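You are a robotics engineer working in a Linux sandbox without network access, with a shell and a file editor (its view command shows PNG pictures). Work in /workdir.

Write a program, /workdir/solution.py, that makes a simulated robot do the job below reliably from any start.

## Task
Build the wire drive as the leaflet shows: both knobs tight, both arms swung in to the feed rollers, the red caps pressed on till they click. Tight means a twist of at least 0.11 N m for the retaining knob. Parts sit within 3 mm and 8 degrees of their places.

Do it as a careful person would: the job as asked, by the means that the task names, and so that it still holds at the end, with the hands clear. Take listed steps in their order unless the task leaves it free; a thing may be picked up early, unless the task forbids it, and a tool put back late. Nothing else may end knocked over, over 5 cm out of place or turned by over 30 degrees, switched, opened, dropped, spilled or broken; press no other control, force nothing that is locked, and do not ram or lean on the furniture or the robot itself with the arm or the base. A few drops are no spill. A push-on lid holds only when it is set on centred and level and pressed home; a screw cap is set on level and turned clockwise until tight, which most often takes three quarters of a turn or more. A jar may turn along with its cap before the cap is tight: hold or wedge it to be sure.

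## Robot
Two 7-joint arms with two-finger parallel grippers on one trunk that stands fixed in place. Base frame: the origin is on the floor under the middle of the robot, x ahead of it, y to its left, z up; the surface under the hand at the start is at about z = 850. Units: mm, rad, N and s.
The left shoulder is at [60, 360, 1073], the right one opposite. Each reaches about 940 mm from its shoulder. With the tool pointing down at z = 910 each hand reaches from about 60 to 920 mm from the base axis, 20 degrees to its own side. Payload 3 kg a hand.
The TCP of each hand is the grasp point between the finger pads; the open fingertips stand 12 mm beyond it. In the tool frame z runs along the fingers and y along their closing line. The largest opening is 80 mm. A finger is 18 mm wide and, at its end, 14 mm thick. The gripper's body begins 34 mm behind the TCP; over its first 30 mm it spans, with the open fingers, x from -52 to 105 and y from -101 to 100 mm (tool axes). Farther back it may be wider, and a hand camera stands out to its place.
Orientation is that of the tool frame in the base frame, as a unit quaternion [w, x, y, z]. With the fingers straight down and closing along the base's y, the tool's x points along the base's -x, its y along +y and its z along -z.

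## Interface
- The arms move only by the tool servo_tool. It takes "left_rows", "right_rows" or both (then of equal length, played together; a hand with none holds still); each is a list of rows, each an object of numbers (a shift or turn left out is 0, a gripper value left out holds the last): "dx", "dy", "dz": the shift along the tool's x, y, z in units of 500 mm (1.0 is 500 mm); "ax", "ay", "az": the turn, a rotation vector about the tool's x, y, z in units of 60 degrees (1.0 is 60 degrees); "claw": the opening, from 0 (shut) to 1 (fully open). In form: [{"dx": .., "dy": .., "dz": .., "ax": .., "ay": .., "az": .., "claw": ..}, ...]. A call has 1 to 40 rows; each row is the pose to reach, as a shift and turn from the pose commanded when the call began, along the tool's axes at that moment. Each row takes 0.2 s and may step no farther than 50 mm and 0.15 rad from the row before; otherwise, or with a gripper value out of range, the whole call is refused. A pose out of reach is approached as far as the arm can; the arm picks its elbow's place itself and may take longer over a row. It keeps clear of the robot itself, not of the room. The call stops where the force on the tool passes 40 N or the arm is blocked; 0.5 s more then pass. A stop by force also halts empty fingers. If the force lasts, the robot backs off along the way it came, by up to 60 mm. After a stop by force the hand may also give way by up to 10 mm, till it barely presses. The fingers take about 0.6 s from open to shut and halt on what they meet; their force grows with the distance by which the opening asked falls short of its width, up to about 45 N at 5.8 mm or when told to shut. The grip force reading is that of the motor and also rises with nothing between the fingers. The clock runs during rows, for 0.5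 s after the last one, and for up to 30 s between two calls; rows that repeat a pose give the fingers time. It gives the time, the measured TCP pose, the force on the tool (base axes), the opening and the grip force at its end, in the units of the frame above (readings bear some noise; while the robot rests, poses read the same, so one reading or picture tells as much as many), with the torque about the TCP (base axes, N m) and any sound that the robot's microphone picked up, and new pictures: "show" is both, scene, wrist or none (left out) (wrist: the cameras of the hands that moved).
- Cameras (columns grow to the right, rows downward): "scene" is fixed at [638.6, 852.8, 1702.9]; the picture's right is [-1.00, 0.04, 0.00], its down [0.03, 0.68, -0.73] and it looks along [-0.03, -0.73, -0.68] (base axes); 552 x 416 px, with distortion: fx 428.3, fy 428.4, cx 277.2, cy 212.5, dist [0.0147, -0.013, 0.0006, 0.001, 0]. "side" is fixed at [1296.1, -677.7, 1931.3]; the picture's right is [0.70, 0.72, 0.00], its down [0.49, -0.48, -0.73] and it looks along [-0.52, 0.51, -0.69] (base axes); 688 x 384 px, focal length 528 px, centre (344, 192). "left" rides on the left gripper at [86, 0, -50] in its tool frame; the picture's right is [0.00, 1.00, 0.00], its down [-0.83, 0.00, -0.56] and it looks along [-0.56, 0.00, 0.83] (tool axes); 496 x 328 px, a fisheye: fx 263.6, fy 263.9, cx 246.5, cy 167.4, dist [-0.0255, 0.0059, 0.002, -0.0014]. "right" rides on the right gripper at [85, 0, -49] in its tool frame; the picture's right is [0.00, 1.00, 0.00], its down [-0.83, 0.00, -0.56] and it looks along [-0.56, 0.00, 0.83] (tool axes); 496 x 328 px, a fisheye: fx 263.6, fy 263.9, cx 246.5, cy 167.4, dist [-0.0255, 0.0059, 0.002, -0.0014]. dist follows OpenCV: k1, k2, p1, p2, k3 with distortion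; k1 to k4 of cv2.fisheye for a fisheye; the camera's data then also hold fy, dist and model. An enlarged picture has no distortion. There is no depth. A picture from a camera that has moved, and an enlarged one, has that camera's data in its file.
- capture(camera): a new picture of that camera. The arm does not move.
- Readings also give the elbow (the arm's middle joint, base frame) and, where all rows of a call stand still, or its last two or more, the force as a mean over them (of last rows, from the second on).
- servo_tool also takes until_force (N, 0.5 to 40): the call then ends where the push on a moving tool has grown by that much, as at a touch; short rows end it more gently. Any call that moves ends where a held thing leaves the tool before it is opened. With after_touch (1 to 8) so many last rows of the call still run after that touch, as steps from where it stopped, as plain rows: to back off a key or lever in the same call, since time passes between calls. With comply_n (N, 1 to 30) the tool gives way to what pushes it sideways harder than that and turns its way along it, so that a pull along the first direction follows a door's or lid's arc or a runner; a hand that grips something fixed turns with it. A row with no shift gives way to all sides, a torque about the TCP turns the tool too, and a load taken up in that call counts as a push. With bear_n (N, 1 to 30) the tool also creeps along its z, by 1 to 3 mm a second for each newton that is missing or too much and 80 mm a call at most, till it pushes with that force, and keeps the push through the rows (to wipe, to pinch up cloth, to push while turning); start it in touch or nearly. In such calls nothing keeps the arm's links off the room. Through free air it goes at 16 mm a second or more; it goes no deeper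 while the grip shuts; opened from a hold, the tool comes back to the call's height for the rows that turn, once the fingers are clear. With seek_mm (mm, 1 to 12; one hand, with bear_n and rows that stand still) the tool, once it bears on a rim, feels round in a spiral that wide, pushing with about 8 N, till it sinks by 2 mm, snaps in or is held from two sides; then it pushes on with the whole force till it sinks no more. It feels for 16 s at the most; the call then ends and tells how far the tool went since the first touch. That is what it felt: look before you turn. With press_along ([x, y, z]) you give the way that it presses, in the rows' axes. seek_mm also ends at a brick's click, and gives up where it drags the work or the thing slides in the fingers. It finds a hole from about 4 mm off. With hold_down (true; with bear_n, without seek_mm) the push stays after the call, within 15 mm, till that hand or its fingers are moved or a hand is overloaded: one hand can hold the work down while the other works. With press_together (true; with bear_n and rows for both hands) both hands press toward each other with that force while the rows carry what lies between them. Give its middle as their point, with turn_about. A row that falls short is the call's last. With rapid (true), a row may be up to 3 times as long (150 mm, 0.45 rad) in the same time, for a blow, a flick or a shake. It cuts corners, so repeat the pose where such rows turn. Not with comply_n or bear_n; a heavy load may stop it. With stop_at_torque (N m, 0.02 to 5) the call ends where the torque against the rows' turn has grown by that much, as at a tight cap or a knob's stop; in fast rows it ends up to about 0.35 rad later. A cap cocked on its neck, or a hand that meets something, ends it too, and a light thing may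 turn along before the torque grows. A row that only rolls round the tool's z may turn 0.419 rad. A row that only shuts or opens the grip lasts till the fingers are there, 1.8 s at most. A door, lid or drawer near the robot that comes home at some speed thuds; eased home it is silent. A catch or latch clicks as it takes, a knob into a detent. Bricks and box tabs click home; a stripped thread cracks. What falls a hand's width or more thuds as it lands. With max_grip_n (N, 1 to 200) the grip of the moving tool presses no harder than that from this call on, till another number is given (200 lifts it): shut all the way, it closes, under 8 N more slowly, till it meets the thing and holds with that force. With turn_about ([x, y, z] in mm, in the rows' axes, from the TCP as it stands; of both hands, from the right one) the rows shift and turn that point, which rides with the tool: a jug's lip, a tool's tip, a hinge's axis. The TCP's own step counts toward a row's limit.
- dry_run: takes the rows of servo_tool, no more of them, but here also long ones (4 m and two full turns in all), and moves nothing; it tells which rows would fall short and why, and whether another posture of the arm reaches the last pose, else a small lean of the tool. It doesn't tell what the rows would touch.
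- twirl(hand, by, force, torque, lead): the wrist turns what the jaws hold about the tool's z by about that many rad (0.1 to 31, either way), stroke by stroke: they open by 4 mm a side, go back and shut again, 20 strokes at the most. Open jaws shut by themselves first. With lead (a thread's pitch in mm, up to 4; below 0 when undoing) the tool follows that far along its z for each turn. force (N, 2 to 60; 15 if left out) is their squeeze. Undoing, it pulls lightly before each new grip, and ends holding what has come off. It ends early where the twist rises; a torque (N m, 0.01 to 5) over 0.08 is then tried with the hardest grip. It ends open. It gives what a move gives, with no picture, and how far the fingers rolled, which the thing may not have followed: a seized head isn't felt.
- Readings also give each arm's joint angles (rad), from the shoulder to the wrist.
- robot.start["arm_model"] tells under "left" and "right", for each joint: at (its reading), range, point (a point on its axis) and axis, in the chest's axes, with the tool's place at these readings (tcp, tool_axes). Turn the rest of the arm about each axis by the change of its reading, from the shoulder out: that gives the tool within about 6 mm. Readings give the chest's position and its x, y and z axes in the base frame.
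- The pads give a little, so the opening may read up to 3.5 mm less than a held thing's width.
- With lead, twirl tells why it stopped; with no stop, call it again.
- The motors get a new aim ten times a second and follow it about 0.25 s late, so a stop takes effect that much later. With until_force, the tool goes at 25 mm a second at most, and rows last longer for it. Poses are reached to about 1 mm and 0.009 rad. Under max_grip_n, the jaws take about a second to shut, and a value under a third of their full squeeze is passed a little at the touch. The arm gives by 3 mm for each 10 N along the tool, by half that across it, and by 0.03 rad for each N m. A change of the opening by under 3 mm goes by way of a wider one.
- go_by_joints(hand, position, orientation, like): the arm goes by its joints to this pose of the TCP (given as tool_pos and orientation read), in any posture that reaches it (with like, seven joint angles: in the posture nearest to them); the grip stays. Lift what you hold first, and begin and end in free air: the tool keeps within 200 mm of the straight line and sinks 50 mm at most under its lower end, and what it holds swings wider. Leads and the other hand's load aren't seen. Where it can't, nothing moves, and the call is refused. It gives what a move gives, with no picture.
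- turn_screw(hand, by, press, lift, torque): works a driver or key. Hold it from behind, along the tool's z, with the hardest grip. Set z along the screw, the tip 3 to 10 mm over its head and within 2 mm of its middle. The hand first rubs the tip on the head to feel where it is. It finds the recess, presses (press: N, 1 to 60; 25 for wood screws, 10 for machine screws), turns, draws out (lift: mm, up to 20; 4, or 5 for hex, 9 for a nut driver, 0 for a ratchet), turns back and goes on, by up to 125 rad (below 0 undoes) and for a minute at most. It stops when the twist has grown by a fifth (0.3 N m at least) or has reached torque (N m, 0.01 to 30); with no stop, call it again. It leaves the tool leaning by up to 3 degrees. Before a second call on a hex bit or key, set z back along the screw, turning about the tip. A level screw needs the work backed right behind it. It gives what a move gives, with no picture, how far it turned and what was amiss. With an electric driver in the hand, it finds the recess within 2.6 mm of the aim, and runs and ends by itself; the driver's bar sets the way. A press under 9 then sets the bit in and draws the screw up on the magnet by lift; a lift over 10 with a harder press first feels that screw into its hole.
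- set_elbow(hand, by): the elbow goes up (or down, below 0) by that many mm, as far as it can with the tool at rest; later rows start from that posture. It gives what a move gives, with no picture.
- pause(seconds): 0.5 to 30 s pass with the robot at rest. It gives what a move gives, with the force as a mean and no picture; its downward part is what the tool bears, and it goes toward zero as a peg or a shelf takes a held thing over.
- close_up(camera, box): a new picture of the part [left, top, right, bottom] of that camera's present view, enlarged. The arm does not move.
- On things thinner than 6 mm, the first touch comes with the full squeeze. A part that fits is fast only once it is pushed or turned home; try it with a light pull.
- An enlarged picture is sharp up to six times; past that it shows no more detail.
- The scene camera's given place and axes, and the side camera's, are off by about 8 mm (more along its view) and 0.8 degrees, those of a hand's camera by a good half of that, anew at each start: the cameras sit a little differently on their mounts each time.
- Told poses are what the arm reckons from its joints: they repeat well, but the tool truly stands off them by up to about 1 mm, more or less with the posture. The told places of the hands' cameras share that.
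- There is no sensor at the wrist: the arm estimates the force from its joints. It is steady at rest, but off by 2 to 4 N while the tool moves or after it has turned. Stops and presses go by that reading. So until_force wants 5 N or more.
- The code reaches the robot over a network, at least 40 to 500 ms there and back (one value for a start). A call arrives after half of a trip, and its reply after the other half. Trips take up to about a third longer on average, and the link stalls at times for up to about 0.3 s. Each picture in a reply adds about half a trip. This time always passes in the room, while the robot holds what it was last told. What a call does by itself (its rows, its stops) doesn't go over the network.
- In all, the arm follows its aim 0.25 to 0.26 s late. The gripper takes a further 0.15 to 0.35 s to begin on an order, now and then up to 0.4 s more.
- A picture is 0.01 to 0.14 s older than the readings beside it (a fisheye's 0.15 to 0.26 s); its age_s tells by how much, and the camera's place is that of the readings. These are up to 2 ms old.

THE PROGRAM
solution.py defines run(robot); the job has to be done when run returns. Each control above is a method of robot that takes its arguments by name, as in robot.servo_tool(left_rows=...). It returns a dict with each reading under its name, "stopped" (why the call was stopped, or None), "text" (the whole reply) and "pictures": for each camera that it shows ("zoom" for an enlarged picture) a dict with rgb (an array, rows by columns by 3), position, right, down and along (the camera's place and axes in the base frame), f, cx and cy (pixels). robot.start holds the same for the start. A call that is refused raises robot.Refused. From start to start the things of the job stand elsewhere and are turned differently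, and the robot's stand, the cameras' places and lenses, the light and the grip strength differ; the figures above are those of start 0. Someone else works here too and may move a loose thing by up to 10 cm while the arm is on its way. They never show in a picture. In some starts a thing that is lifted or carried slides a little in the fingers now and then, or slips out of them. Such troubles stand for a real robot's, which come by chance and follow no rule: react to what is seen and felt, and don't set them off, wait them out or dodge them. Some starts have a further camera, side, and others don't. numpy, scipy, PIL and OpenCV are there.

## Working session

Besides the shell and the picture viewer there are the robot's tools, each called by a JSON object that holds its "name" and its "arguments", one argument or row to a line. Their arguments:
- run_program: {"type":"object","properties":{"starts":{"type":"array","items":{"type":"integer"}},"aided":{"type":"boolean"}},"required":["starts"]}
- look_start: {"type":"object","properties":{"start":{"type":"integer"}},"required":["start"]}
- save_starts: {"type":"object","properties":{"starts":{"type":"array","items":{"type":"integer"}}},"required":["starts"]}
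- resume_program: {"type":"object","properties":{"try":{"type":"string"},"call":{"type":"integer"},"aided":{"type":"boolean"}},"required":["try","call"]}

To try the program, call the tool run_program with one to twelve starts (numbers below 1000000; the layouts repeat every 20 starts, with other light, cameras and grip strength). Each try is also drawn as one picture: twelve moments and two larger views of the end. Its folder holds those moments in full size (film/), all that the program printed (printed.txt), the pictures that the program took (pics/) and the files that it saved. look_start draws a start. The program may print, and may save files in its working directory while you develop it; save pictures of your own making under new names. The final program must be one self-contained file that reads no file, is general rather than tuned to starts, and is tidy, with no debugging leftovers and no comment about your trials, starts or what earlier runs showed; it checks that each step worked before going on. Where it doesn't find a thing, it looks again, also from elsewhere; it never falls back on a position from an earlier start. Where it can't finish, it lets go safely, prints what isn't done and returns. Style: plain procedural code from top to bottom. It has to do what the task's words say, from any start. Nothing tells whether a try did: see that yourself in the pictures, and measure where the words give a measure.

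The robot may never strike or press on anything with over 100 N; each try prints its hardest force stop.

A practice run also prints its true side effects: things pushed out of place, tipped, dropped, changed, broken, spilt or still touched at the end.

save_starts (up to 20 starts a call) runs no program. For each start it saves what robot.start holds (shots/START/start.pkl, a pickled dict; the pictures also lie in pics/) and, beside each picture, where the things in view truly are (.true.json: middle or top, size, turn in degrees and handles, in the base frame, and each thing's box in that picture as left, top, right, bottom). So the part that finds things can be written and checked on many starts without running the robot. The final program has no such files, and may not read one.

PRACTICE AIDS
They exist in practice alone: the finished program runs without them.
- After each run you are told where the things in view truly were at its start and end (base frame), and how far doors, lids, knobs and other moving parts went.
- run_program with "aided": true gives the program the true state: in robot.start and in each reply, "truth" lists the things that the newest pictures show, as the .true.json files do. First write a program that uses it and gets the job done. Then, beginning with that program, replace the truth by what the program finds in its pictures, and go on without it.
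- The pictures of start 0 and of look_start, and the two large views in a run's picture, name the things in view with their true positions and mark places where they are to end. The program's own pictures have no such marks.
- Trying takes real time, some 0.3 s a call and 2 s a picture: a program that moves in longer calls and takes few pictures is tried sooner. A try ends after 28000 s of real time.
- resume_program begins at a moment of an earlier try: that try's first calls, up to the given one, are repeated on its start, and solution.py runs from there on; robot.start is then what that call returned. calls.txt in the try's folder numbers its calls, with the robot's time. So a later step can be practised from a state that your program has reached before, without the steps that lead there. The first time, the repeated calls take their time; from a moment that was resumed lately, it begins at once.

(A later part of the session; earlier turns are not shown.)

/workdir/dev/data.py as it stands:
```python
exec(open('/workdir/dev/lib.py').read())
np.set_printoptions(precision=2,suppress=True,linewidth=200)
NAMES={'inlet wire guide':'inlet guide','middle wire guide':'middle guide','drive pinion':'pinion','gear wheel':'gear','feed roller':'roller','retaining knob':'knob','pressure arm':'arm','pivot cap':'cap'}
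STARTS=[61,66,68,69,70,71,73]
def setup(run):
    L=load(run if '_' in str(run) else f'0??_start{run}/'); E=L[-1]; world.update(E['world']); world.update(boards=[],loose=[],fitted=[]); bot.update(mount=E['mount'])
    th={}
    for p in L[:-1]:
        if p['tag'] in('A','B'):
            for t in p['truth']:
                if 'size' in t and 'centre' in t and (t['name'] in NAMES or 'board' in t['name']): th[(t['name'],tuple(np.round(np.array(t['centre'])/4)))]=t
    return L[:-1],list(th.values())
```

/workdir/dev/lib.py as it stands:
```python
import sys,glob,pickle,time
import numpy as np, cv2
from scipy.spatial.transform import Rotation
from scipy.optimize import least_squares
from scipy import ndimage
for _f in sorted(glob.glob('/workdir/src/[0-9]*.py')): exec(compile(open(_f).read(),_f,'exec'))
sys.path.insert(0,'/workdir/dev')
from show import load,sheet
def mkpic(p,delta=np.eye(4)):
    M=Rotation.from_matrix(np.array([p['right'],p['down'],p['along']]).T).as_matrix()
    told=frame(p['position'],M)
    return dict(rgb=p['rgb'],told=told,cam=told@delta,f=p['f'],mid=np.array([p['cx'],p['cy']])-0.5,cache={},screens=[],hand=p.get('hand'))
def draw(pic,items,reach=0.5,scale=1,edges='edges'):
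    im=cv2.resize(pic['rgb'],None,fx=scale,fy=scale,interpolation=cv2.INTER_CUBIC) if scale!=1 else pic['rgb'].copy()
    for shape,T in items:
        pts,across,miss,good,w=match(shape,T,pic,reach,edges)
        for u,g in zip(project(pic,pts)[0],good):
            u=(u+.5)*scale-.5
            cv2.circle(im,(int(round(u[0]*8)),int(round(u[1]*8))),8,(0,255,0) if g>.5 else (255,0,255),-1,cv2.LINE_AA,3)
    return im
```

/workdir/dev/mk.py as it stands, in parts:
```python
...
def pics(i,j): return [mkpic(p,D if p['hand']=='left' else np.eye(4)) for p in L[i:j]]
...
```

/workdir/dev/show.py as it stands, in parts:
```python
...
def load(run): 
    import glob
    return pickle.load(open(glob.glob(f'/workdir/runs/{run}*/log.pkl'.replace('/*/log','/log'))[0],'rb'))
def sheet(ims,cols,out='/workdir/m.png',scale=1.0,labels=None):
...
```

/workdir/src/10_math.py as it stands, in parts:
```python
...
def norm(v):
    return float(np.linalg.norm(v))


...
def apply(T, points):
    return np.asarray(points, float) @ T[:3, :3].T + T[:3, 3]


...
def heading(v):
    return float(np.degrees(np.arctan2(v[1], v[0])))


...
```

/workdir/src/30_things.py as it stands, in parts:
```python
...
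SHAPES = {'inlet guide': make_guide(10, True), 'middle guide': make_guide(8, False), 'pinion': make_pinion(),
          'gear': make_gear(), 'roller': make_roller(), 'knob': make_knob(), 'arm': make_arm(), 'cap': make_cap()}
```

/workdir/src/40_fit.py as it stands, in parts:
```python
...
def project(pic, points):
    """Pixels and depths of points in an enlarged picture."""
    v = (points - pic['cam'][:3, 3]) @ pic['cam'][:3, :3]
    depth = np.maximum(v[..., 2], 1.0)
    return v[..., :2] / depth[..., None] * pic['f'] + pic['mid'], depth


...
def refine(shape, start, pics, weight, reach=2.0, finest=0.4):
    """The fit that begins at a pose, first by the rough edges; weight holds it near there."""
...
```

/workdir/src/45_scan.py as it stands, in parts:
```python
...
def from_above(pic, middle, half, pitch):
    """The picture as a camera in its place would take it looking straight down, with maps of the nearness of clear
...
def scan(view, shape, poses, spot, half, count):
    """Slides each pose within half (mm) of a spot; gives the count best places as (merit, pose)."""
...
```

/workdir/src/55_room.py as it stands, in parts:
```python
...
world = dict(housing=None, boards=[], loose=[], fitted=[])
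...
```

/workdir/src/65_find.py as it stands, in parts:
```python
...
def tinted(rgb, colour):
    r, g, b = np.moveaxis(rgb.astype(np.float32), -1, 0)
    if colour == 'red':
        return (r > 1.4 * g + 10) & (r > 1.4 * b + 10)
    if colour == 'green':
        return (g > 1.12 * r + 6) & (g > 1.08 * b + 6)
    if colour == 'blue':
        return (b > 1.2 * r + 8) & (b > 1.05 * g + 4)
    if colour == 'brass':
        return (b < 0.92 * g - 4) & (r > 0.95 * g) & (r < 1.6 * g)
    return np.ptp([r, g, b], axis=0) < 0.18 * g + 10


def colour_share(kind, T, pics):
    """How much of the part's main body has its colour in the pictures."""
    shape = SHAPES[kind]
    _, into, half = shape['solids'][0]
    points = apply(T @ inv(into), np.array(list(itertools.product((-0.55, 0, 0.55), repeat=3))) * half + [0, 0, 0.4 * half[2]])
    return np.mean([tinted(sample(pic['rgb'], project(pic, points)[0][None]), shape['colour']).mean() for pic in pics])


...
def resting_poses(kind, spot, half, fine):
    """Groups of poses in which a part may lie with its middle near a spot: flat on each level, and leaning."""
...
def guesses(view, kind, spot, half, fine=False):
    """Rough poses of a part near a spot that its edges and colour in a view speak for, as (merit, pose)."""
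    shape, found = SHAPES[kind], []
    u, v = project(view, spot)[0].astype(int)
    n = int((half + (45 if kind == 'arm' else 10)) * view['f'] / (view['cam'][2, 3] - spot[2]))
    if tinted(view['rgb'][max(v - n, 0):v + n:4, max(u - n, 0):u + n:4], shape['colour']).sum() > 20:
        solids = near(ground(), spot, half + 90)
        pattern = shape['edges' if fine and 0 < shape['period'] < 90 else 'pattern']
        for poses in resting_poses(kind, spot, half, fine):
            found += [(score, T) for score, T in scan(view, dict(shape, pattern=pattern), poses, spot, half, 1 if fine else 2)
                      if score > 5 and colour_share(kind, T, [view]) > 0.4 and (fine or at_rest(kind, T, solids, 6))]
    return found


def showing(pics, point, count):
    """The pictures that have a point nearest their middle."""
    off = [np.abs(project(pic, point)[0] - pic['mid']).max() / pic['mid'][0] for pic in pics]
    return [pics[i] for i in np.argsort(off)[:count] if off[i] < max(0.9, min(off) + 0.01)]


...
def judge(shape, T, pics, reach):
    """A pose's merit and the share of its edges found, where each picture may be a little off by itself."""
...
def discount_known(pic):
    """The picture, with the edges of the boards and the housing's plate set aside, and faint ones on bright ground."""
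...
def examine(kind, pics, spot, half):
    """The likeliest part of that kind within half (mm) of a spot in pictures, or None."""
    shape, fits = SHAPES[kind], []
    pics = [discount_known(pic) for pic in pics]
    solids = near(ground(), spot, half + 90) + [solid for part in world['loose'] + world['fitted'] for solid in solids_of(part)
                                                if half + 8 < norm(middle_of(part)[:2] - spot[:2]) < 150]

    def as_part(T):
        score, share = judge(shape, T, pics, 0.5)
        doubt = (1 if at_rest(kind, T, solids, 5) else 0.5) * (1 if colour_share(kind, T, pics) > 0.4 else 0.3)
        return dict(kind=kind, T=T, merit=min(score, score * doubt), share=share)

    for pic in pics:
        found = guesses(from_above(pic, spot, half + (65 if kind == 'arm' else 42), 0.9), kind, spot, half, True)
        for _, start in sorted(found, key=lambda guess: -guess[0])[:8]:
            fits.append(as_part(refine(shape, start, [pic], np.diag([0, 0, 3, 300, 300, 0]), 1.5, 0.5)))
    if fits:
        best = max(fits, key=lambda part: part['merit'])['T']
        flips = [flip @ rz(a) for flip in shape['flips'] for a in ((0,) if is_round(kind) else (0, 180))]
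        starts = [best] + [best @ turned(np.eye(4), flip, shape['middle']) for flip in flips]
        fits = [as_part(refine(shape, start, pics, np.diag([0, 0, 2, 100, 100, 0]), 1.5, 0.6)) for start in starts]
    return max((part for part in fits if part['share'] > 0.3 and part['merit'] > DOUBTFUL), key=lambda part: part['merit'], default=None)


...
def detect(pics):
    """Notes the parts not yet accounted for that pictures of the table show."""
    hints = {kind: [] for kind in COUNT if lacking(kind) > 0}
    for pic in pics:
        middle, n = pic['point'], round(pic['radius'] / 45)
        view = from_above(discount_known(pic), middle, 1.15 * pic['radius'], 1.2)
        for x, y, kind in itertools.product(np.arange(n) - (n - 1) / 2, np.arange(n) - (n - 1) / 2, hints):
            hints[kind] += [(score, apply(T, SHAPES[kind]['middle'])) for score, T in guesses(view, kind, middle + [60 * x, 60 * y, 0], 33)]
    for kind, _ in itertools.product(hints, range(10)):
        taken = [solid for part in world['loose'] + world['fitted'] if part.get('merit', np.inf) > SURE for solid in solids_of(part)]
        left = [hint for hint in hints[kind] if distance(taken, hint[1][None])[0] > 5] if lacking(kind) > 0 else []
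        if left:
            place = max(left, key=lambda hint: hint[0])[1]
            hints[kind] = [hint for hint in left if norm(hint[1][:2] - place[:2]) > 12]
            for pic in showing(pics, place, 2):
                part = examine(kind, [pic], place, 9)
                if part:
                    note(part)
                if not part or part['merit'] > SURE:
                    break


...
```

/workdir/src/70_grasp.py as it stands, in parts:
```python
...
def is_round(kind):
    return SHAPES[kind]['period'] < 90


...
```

```bash
cd /workdir && cat dev/t_phys6.py | sed -n 44,78p; cat dev/t_phys5.py | sed -n 44,77p; cat dev/cal.py; ls runs | tail -20
```

```text
    world['fitted'].append(dict(kind=kind,T=world['housing']@site)); return goal
def off(h):
    say(grip(h,gap(h)+9),h); go(h,shifted(tool(h),[0,0,50]),100); zoom(h,world['fitted'][-1]['T'][:3,3],50)
ALL=range(0,360,15)


def tr(h,name):
    zoom(h,tool(h)[:3,3],40); print('      ',[{k:v for k,v in t.items() if k!='box'} for t in bot['truth'] if name in t['name'] and norm(np.subtract(t['centre'],tool(h)[:3,3]))<50])

def run(robot):
    restore(robot)
    try:
        h='right'; world['housing']=frame([561.4,17,900.2])
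        r=call('twirl',hand=h,by=8,force=25,torque=.18,lead=1.25); say(r,h)
        off(h); world['fitted']=world['fitted'][:8]
        for h,p,s in (('left',[667,326,878],1),('right',[470,-141,862],-1)):
            part,P=fetch(h,'arm',p,(90,270,75,105,255,285)); home=heading([-23,-46*s]); goal=put(h,part,P,frame([42,82*s,0],rz(home+12*s)),31,[0]); print('calls',bot['calls'])
            if tool(h)[2,3]-goal[2,3]>20:
                t=bot['reading']['time_s']; r=play(h,[tool(h)]*2,bear_n=10,seek_mm=3); say(r,h); print('  short',tool(h)[:3,3]-goal[:3,3],r['time_s']-t)
            r=play(h,path(h,frame([*tool(h)[:2,3],goal[2,3]-3],tool(h)[:3,:3]),18),until_force=12); say(r,h); print('  short',tool(h)[:3,3]-goal[:3,3])
            T=shifted(tool(h),[0,0,.7]); post=(T@P)[:3,3]
            for k in (6,12,14):
                r=play(h,path(h,turned(T,rz(-k*s),post),40)); say(r,h); tr(h,'arm')
            say(grip(h,gap(h)+6),h); go(h,shifted(tool(h),[0,0,50]),100); zoom(h,world['fitted'][-1]['T'][:3,3],80)
        for h,p,s in (('left',[509,222,874],1),('right',[615,-140,858],-1)):
            part,P=fetch(h,'cap',p,ALL); goal=put(h,part,P,frame([42,82*s,22]),31,ALL); print('calls',bot['calls'])
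            if tool(h)[2,3]-goal[2,3]>7.5:
                t=bot['reading']['time_s']; r=play(h,[tool(h)]*2,bear_n=10,seek_mm=3); say(r,h); print('  short',tool(h)[:3,3]-goal[:3,3],r['time_s']-t)
            for f in (8,15,25,35):
                if 'click' in r['text']: break
                r=play(h,path(h,shifted(tool(h),[0,0,-12]),10),until_force=f); say(r,h); print('  short',tool(h)[:3,3]-goal[:3,3])
            print(r['text']); print([k for k in r]); tr(h,'cap')
            off(h)
    except Exception: traceback.print_exc()
    save()
    world['fitted'].append(dict(kind=kind,T=world['housing']@site)); return goal
def off(h):
    say(grip(h,gap(h)+9),h); go(h,shifted(tool(h),[0,0,50]),100); zoom(h,world['fitted'][-1]['T'][:3,3],50)
ALL=range(0,360,15)


def tr(h,name):
    zoom(h,tool(h)[:3,3],40); print('      ',[{k:v for k,v in t.items() if k!='box'} for t in bot['truth'] if name in t['name'] and norm(np.subtract(t['centre'],tool(h)[:3,3]))<50])

def run(robot):
    restore(robot)
    try:
        h='right'; world['housing']=frame([561.4,17,900.2])
        for by,tq in ((8,.15),(3,.15),(3,.2),(3,.3)):
            r=call('twirl',hand=h,by=by,force=15,torque=tq,lead=1.25); say(r,h); tr(h,'knob'); print({k:v for k,v in r.items() if not k.startswith(('left','right','chest','text','truth','pict'))})
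        off(h); world['fitted']=world['fitted'][:8]
        for h,p,s in (('left',[667,326,878],1),('right',[470,-141,862],-1)):
            part,P=fetch(h,'arm',p,(0,180)); home=heading([-23,-46*s]); goal=put(h,part,P,frame([42,82*s,0],rz(home+20*s)),31,[0]); print('calls',bot['calls'])
            for k in range(2):
                if tool(h)[2,3]-goal[2,3]>1:
                    t=bot['reading']['time_s']; r=play(h,[tool(h)]*2,bear_n=10,seek_mm=3); say(r,h); print('  short',tool(h)[:3,3]-goal[:3,3],r['time_s']-t)
            post=apply(world['housing'],[42,82*s,0]); T=shifted(tool(h),[0,0,.7])
            for k in (10,18,22,26):
                r=play(h,path(h,turned(T,rz(-k*s),post),40)); say(r,h); tr(h,'arm')
            off(h)
        for h,p,s in (('left',[509,222,874],1),('right',[615,-140,858],-1)):
            part,P=fetch(h,'cap',p,ALL); goal=put(h,part,P,frame([42,82*s,22]),31,ALL); print('calls',bot['calls'])
            t=bot['reading']['time_s']; r=play(h,[tool(h)]*2,bear_n=10,seek_mm=3); say(r,h); print('  short',tool(h)[:3,3]-goal[:3,3],r['time_s']-t)
            for f in (8,15,25):
                if 'click' in r['text']: break
                r=play(h,path(h,shifted(tool(h),[0,0,-12]),10),until_force=f); say(r,h); print('  short',tool(h)[:3,3]-goal[:3,3])
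            off(h)
    except Exception: traceback.print_exc()
    save()
exec(open('/workdir/dev/data.py').read())
for run in sys.argv[1:]:
    L=load(run); E=L[-1]; st=E['start']
    class R: start=st
    connect(R); pic=dict(L[0],cache={}); spot=pic['point']; pic['cam']=pic['tool']@bot['mount']['left']
    def look(*a,**k): return pic
    find_housing(); t0=time.time()
    for h in SIDE:
        P=[p for p in L if p['tag']=='H' and p['hand']==h]
        if P:
            try: solve_mount(h,P); d=inv(E['mount'][h])@bot['mount'][h]; print(run,h,world['housing'][:3,3],d[:3,3],np.degrees(rotvec(d[:3,:3])),[round(rate(HOUSING,world['housing'],[dict(p,cam=p['tool']@bot['mount'][h])],.7)[0],2) for p in P],round(time.time()-t0))
            except Trouble as e: print(run,e)
013_start47
013_start48
013_start51
013_start52
013_start53
013_start58
014_start0
015_start0
016_start61
016_start62
016_start63
016_start64
016_start66
016_start67
016_start68
016_start69
016_start70
016_start71
016_start72
016_start73
```

```bash
cd /workdir && export OMP_NUM_THREADS=1 OPENBLAS_NUM_THREADS=1; cat > /tmp/a.py <<'E'
exec(open('/workdir/dev/data.py').read())
L,th=setup(66); parts,world['boards']=pickle.load(open('/tmp/det66.pkl','rb'))
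_e=examine
def examine(k,pics,spot,half):
    r=_e(k,pics,spot,half); print(k,spot,pics[0]['point'],r and (round(r['merit']),round(r['share'],2))); return r
for k in COUNT: COUNT[k]=2*(k=='arm')
detect([p for p in L if p['tag']=='A'])
print([t for t in th if 'arm' in t['name']])
E
python3 /tmp/a.py
```

```text
arm [ 659.13 -238.25  878.49] [ 536.92 -234.12  864.3 ] None
arm [633.87 394.79 878.49] [535.9  425.88 864.3 ] (224, 0.59)
arm [677.81 430.54 877.99] [715.9  426.16 864.3 ] None
arm [615.62 434.65 877.99] [535.9  425.88 864.3 ] None
[{'name': 'pressure arm', 'centre': [634.0, 398.0, 878.0], 'size': [81.0, 37.0, 24.0], 'yaw': -116.0, 'tilt': 0, 'foot_top_z': [866.0, 890.0]}, {'name': 'pressure arm', 'centre': [661.0, -240.0, 878.0], 'size': [81.0, 37.0, 24.0], 'yaw': 142.0, 'tilt': 0, 'foot_top_z': [866.0, 890.0]}]
```

```bash
cd /workdir && python3 - <<'E'
s=open('src/65_find.py').read()
s=s.replace("off = [np.abs(project(pic, point)[0] - pic['mid']).max() / pic['mid'][0] for pic in pics]","off = [np.abs(2 * project(pic, point)[0] / pic['rgb'].shape[1::-1] - 1).max() for pic in pics]")
s=s.replace("examine(kind, [pic], place, 9)","examine(kind, [pic], place, 12)")
open('src/65_find.py','w').write(s)
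E
export OMP_NUM_THREADS=1 OPENBLAS_NUM_THREADS=1; python3 /tmp/a.py | head -3; cat > /tmp/b.py <<'E'
exec(open('/workdir/dev/data.py').read())
L,th=setup(66)
for p in L:
    if p['tag']=='A': print(p['point'],p['cam'][:3,3],p['mid'])
E
python3 /tmp/b.py; cat runs/016_start66/printed.txt
```

```text
arm [ 659.13 -238.25  878.49] [ 716.92 -233.84  864.3 ] (160, 0.52)
arm [633.87 394.79 878.49] [535.9  425.88 864.3 ] None
arm [677.81 430.54 877.99] [715.9  426.16 864.3 ] None
[ 537.17 -394.12  864.3 ] [ 479.58 -389.99 1158.56] [494.93 601.5 ]
[ 717.17 -393.84  864.3 ] [ 659.79 -390.98 1157.89] [503.47 599.21]
[ 716.92 -233.84  864.3 ] [ 659.72 -243.65 1158.87] [501.12 603.95]
[ 536.92 -234.12  864.3 ] [ 481.26 -249.97 1159.4 ] [494.82 601.04]
[536.67 -69.12 864.3 ] [ 488.33  -98.18 1159.29] [503.17 599.48]
[716.67 -68.84 864.3 ] [ 595.86 -122.6  1133.1 ] [502.8  600.63]
[535.9  425.88 864.3 ] [ 478.77  414.43 1159.02] [499.81 600.35]
[715.9  426.16 864.3 ] [ 658.96  416.69 1158.2 ] [504.86 599.74]
[716.15 266.16 864.3 ] [ 657.14  269.89 1158.78] [499.34 599.38]
[536.15 265.88 864.3 ] [ 478.57  272.8  1159.09] [499.3  605.47]
[536.4  100.88 864.3 ] [ 483.89  125.08 1158.84] [494.73 593.25]
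[716.4  101.16 864.3 ] [ 592.44  146.54 1133.95] [496.5  604.12]
```

```bash
cd /workdir && export OMP_NUM_THREADS=1 OPENBLAS_NUM_THREADS=1; cat > /tmp/a.py <<'E'
exec(open('/workdir/dev/data.py').read())
L,th=setup(66); parts,world['boards']=pickle.load(open('/tmp/det66.pkl','rb'))
A=[p for p in L if p['tag']=='A']; spot=np.array([633.87,394.79,878.49]); kind='arm'; sh=SHAPES[kind]; ims=[]
for p in showing(A,spot,2):
  pic=discount_known(p)
  for half in 9,12:
    view=from_above(pic,spot,half+65,.9)
    for poses in resting_poses(kind,spot,half,True):
        for sc,T in scan(view,sh,poses,spot,half,1):
            F=refine(sh,T,[pic],np.diag([0,0,3,300,300,0]),1.5,.5)
            if sc>45: print(p['point'][0],half,round(sc),apply(T,sh['middle'])-spot,T[:3,2],round(heading(T[:3,0])),colour_share(kind,T,[view]),np.round(judge(sh,F,[pic],.5),2))
  ims.append(view['rgb'])
sheet(ims,2)
E
python3 /tmp/a.py
```

```text
535.8990760311783 9 107 [0. 0. 0.] [0. 0. 1.] -114 0.9259259259259259 [80.97  0.34]
535.8990760311783 9 100 [ 0.   -0.92 -8.2 ] [0.19 0.11 0.97] -113 1.0 [-0.93  0.2 ]
535.8990760311783 9 63 [ 2.73  0.91 -7.75] [-0.38 -0.22  0.9 ] -99 0.8518518518518519 [1.85 0.2 ]
535.8990760311783 9 52 [ 2.72  0.   -5.59] [-0.56 -0.28  0.78] -95 0.8888888888888888 [1.74 0.2 ]
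535.8990760311783 12 91 [ 7.81 -9.55  0.  ] [0. 0. 1.] -156 0.0 [99.82  0.39]
535.8990760311783 12 63 [ 0.86 -0.86 -0.5 ] [-0.  0. -1.] -112 1.0 [40.53  0.27]
535.8990760311783 12 100 [  5.49   0.   -11.22] [-0.19 -0.11  0.97] -107 0.8518518518518519 [72.28  0.32]
535.8990760311783 12 73 [ 2.73 -0.   -7.75] [-0.38 -0.22  0.9 ] -99 0.8518518518518519 [-17.4    0.17]
715.8988593740645 9 93 [-1.74  0.87  0.  ] [0. 0. 1.] -114 0.8888888888888888 [181.42   0.55]
715.8988593740645 9 110 [-2.74 -1.83 -7.45] [0.   0.22 0.97] -115 0.8148148148148148 [110.14   0.43]
715.8988593740645 9 64 [-3.64 -2.73  0.76] [0.   0.44 0.9 ] -110 0.6296296296296297 [4.42 0.21]
715.8988593740645 12 102 [-0.87  0.    0.  ] [0. 0. 1.] -120 0.7037037037037037 [84.27  0.36]
715.8988593740645 12 99 [-2.74 -0.91 -7.79] [0.19 0.11 0.97] -119 0.8148148148148148 [124.43   0.46]
715.8988593740645 12 61 [-3.64 -3.64  0.76] [0.   0.44 0.9 ] -110 0.7037037037037037 [-14.94   0.17]
```

View /workdir/m.png

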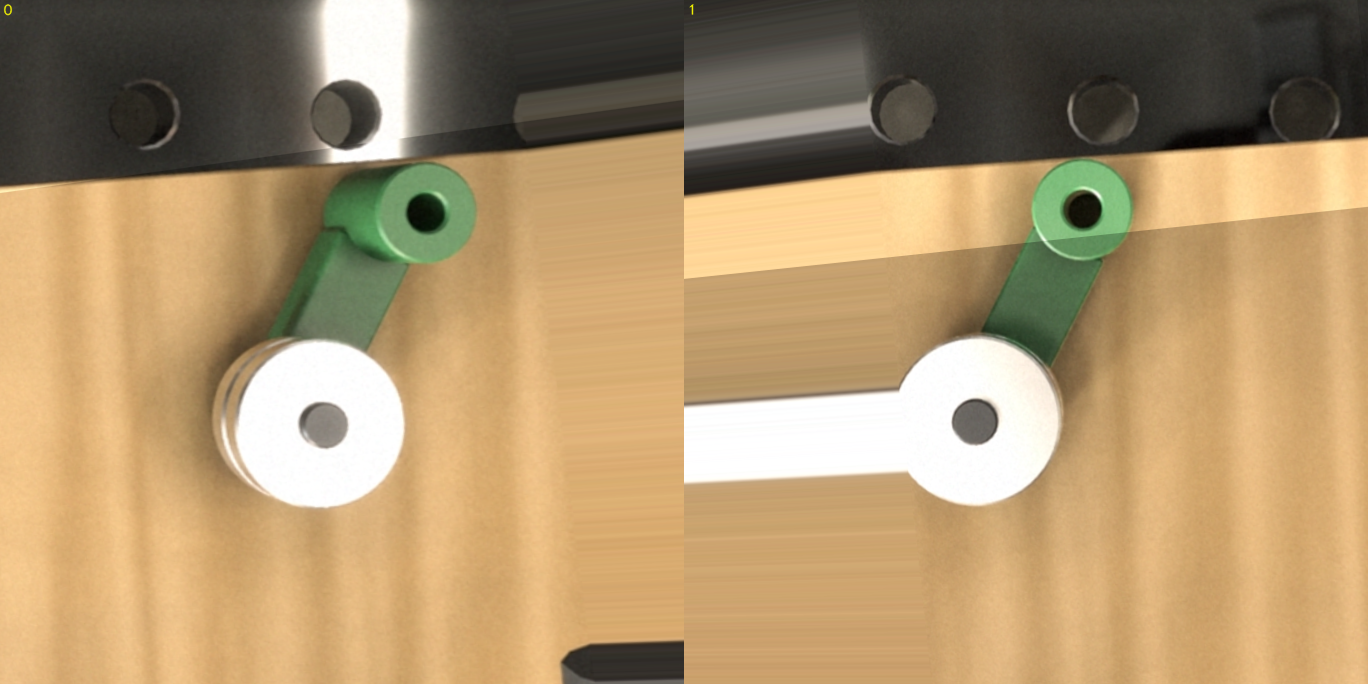

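```bash
cd /workdir && python3 - <<'E'
s=open('src/65_find.py').read()
s=s.replace("poses, spot, half, 1 if fine else 2)","poses, spot, half, 1 + (not fine) + 2 * (kind == 'arm'))")
s=s.replace("""        found = guesses(from_above(pic, spot, half + (65 if kind == 'arm' else 42), 0.9), kind, spot, half, True)
        for _, start in sorted(found, key=lambda guess: -guess[0])[:8]:
            fits.append(as_part(refine(shape, start, [pic], np.diag([0, 0, 3, 300, 300, 0]), 1.5, 0.5)))
""","""        view = from_above(pic, spot, half + 65, 1.2) if kind == 'arm' else from_above(pic, spot, half + 42, 0.9)
        for _, start in sorted(guesses(view, kind, spot, half, True), key=lambda guess: -guess[0])[:8]:
            fits.append(as_part(refine(shape, start, [pic], np.diag([0, 0, 3, 300, 300, 0]), 1.5 if is_round(kind) else 3.5, 0.5)))
""")
open('src/65_find.py','w').write(s)
E
export OMP_NUM_THREADS=1 OPENBLAS_NUM_THREADS=1; time python3 dev/det.py | grep -v " e\[\|false: $"; python3 dev/exa.py | grep -E '!!|NONE|arm'
```

```text
== 61 board 462 [ 0.78 -0.77] -0.0 board 304 [ 0.71 -0.48] 0.3 29s
  least: inl 74 mid 82 pin 85 gea 147 rol 74 kno 77 arm 162 cap 51
== 66 board 334 [ 0.23 -0.81] -0.2 board 384 [ 0.4  -0.23] 0.1 27s
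  least: inl 93 mid 71 pin 152 gea 101 rol 102 kno 65 arm 180 cap 68
== 68 board 389 [0.38 0.12] 0.0 board 561 [-0.88 -0.06] -0.2 26s
  least: inl 103 mid 74 pin 201 gea 98 rol 106 kno 60 arm 180 cap 46
== 69 board 472 [ 0.21 -0.51] 0.1 board 541 [-0.2  -0.26] -0.1 25s
  least: inl 70 mid 93 pin 147 gea 150 rol 103 kno 62 arm 167 cap 62
== 70 board 531 [-0.29 -0.9 ] 0.5 board 500 [ 0.99 -1.3 ] -1.1 35s
  least: inl 94 mid 50 pin 117 gea 154 rol 90 kno 36 arm 188 cap 59
== 71 board 389 [ 0.1  -1.06] -0.3 board 375 [0.5  0.71] 0.2 26s
  least: inl 83 mid 110 pin 149 gea 120 rol 79 kno 60 arm 178 cap 61
== 73 board 341 [ 0.25 -0.13] -0.0 board 392 [ 0.22 -0.04] -0.5 28s
  least: inl 93 mid 50 pin 184 gea 110 rol 70 kno 47 arm 135 cap 68
    arm   e[-0.3 -1.1 -0.6] t1/0 s0.53 m188 2s
    arm   e[-0.3 -0.2  0.6] t2/0 s0.49 m157 2s
    arm   e[-0.6 -0.2  0.9] t1/0 s0.51 m169 2s
    arm   e[-0.5 -0.4  0.9] t0/0 s0.56 m201 2s
    arm   e[0.4 0.8 0.3] t0/0 s0.57 m202 2s
    arm   e[ 0.2  0.5 -0.6] t0/0 s0.57 m203 1s
  NONE cap (np.float64(499.3), np.float64(-400.4), np.float64(858.2))
    arm   e[0.2 0.4 1.2] t1/0 s0.48 m156 2s
    arm   e[-0.  -0.7  0.3] t0/0 s0.57 m207 2s
    arm   e[-0.1 -0.8 -0.4] t1/0 s0.52 m179 1s
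    arm   e[ 1.  -1.1 -0.2] t1/0 s0.62 m239 2s
    arm   e[0.3 0.  2. ] t26/26 s0.55 m193 1s
    arm   e[-0.5  0.6  0.7] t1/0 s0.50 m167 1s
    arm   e[-0.3  0.   2.1] t16/15 s0.49 m157 2s
    arm   e[ 0.1 -0.5  0.2] t1/0 s0.51 m170 1s
real	1m49.436s
user	3m12.531s
sys	0m3.183s
```

```bash
cd /workdir && export OMP_NUM_THREADS=1 OPENBLAS_NUM_THREADS=1; cat > /tmp/a.py <<'E'
exec(open('/workdir/dev/data.py').read())
L,th=setup(69); parts,world['boards']=pickle.load(open('/tmp/det69.pkl','rb'))
spot=np.array([499.3,-400.4,858.2]); kind='cap'; sh=SHAPES[kind]; ims=[]
for p in [p for p in L if p['tag']=='C cap' and norm(p['point']-spot)<1]:
    pic=discount_known(p); half=14
    view=from_above(pic,spot,half+42,.9)
    for poses in resting_poses(kind,spot,half,True):
        for sc,T in scan(view,sh,poses,spot,half,1):
            F=refine(sh,T,[pic],np.diag([0,0,3,300,300,0]),1.5,.5)
            print(round(sc),apply(T,sh['middle'])-spot,T[:3,2],round(colour_share(kind,T,[view]),2),np.round(judge(sh,F,[pic],.5),2))
    ims.append(view['rgb']); print(view['rgb'][248,248+30],view['rgb'][248+30,248])
sheet(ims,2)
E
python3 /tmp/a.py
```

```text
43 [-0.87  0.    0.75] [0. 0. 1.] 0.15 [54.15  0.6 ]
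65 [-1.71  0.    0.75] [ 0. -0. -1.] 0.3 [73.92  0.8 ]
16 [0.   1.73 2.65] [ 0. -1.  0.] 0.41 [10.49  0.28]
54 [-0.86  0.    1.9 ] [ 0.11 -0.06  0.99] 0.19 [43.75  0.51]
66 [-1.71  0.86  1.71] [ 0.11  0.06 -0.99] 0.44 [73.7  0.8]
40 [0.   0.86 4.46] [-0.41 -0.23  0.88] 0.19 [27.29  0.45]
48 [0.86 0.   3.76] [ 0.47 -0.   -0.88] 0.22 [44.07  0.56]
39 [0.86 0.86 5.43] [-0.8  -0.21  0.56] 0.33 [16.44  0.32]
29 [4.3  0.   4.42] [ 0.75 -0.03 -0.66] 0.3 [33.71  0.46]
[231 183 184] [238 187 185]
51 [-1.73  0.    0.75] [0. 0. 1.] 0.3 [47.69  0.54]
70 [-2.57  0.86  0.75] [ 0. -0. -1.] 0.41 [76.67  0.82]
21 [-1.73 -1.73  2.65] [ 0. -1.  0.] 0.37 [-0.52  0.2 ]
46 [-1.72  0.86  1.9 ] [ 0.   -0.12  0.99] 0.3 [48.26  0.55]
63 [-1.71  1.71  1.71] [ 0.11  0.06 -0.99] 0.48 [78.36  0.83]
43 [-1.71  1.71  4.98] [0.06 0.57 0.82] 0.41 [23.44  0.37]
45 [-2.58 -1.72  3.76] [-0.   -0.47 -0.88] 0.19 [20.31  0.44]
33 [-1.71  1.71  5.47] [0.18 0.73 0.66] 0.41 [7.43 0.25]
29 [-1.72 -4.3   4.42] [ 0.06 -0.75 -0.66] 0.3 [40.11  0.51]
[227 172 171] [224 134 130]
```

View /workdir/m.png

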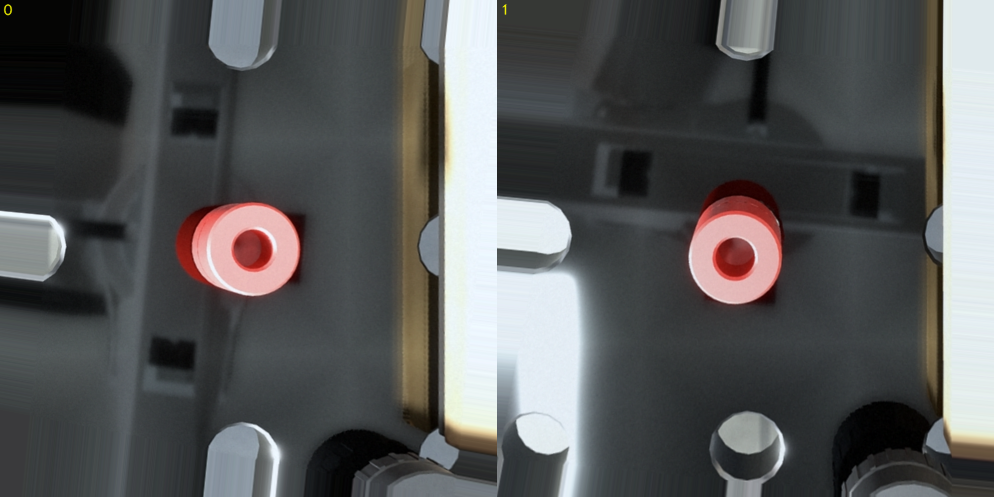

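```bash
cd /workdir && python3 - <<'E'
s=open('src/65_find.py').read()
s=s.replace("return (r > 1.4 * g + 10) & (r > 1.4 * b + 10)","return (r > 1.08 * np.maximum(g, b) + 10) & (r - g > 1.7 * (g - b))")
s=s.replace("(g > 1.12 * r + 6) & (g > 1.08 * b + 6)","(g > 1.06 * r + 6) & (g > 1.04 * b + 6)").replace("(b > 1.2 * r + 8) & (b > 1.05 * g + 4)","(b > 1.15 * r + 8) & (b > 1.03 * g + 2)")
s=s.replace("[view]) > 0.4","[view]) > 0.3").replace("pics) > 0.4 else 0.3","pics) > 0.3 else 0.4")
open('src/65_find.py','w').write(s)
E
export OMP_NUM_THREADS=1 OPENBLAS_NUM_THREADS=1; python3 dev/exa.py | grep -E '!!|NONE|cap'; python3 dev/det.py | grep -v " e\[\|false: $"
```

```text
    cap   e[ 0.3 -0.3  0.2] t88/88 s0.80 m64 1s
    cap   e[-0.3 -0.5  1. ] t0/0 s0.85 m90 1s
    cap   e[-0.3 -0.6  2.1] t1/0 s0.67 m64 1s
    cap   e[ 0.3 -0.1  1.7] t0/0 s0.75 m75 1s
    cap   e[-0.2  0.1  1.1] t1/0 s0.59 m53 1s
    cap   e[0.2 0.2 0.5] t0/0 s0.86 m91 1s
    cap   e[-0.6  0.2  1.3] t178/180 s0.67 m59 1s
    cap   e[-0.1 -0.1  0.6] t0/0 s0.68 m65 1s
    cap   e[-0.6  0.1  0.4] t179/180 s0.79 m73 1s
    cap   e[ 0.9 -0.9  0.2] t1/0 s0.72 m72 1s
    cap   e[0.3 0.  0.2] t0/0 s0.69 m68 1s
    cap   e[0.3 0.  0.7] t0/0 s0.65 m61 1s
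    cap   e[ 0.  -0.4  2.3] t0/0 s0.79 m81 1s
    cap   e[ 0.6 -0.  -1. ] t90/90 s0.79 m70 1s
== 61 board 462 [ 0.78 -0.77] -0.0 board 304 [ 0.71 -0.48] 0.3 34s
  least: inl 74 mid 82 pin 85 gea 147 rol 74 kno 77 arm 162 cap 51
== 66 board 334 [ 0.23 -0.81] -0.2 board 384 [ 0.4  -0.23] 0.1 31s
  least: inl 93 mid 71 pin 152 gea 101 rol 102 kno 65 arm 180 cap 68
== 68 board 389 [0.38 0.12] 0.0 board 561 [-0.88 -0.06] -0.2 32s
  least: inl 103 mid 74 pin 201 gea 98 rol 106 kno 60 arm 180 cap 46
== 69 board 472 [ 0.21 -0.51] 0.1 board 541 [-0.2  -0.26] -0.1 31s
  least: inl 70 mid 93 pin 147 gea 150 rol 103 kno 62 arm 167 cap 62
== 70 board 531 [-0.29 -0.9 ] 0.5 board 500 [ 0.99 -1.3 ] -1.1 39s
  least: inl 94 mid 50 pin 117 gea 154 rol 90 kno 36 arm 188 cap 59
== 71 board 389 [ 0.1  -1.06] -0.3 board 375 [0.5  0.71] 0.2 30s
  least: inl 83 mid 110 pin 149 gea 120 rol 79 kno 60 arm 178 cap 61
== 73 board 341 [ 0.25 -0.13] -0.0 board 392 [ 0.22 -0.04] -0.5 29s
  least: inl 93 mid 50 pin 184 gea 110 rol 70 kno 47 arm 135 cap 68
```

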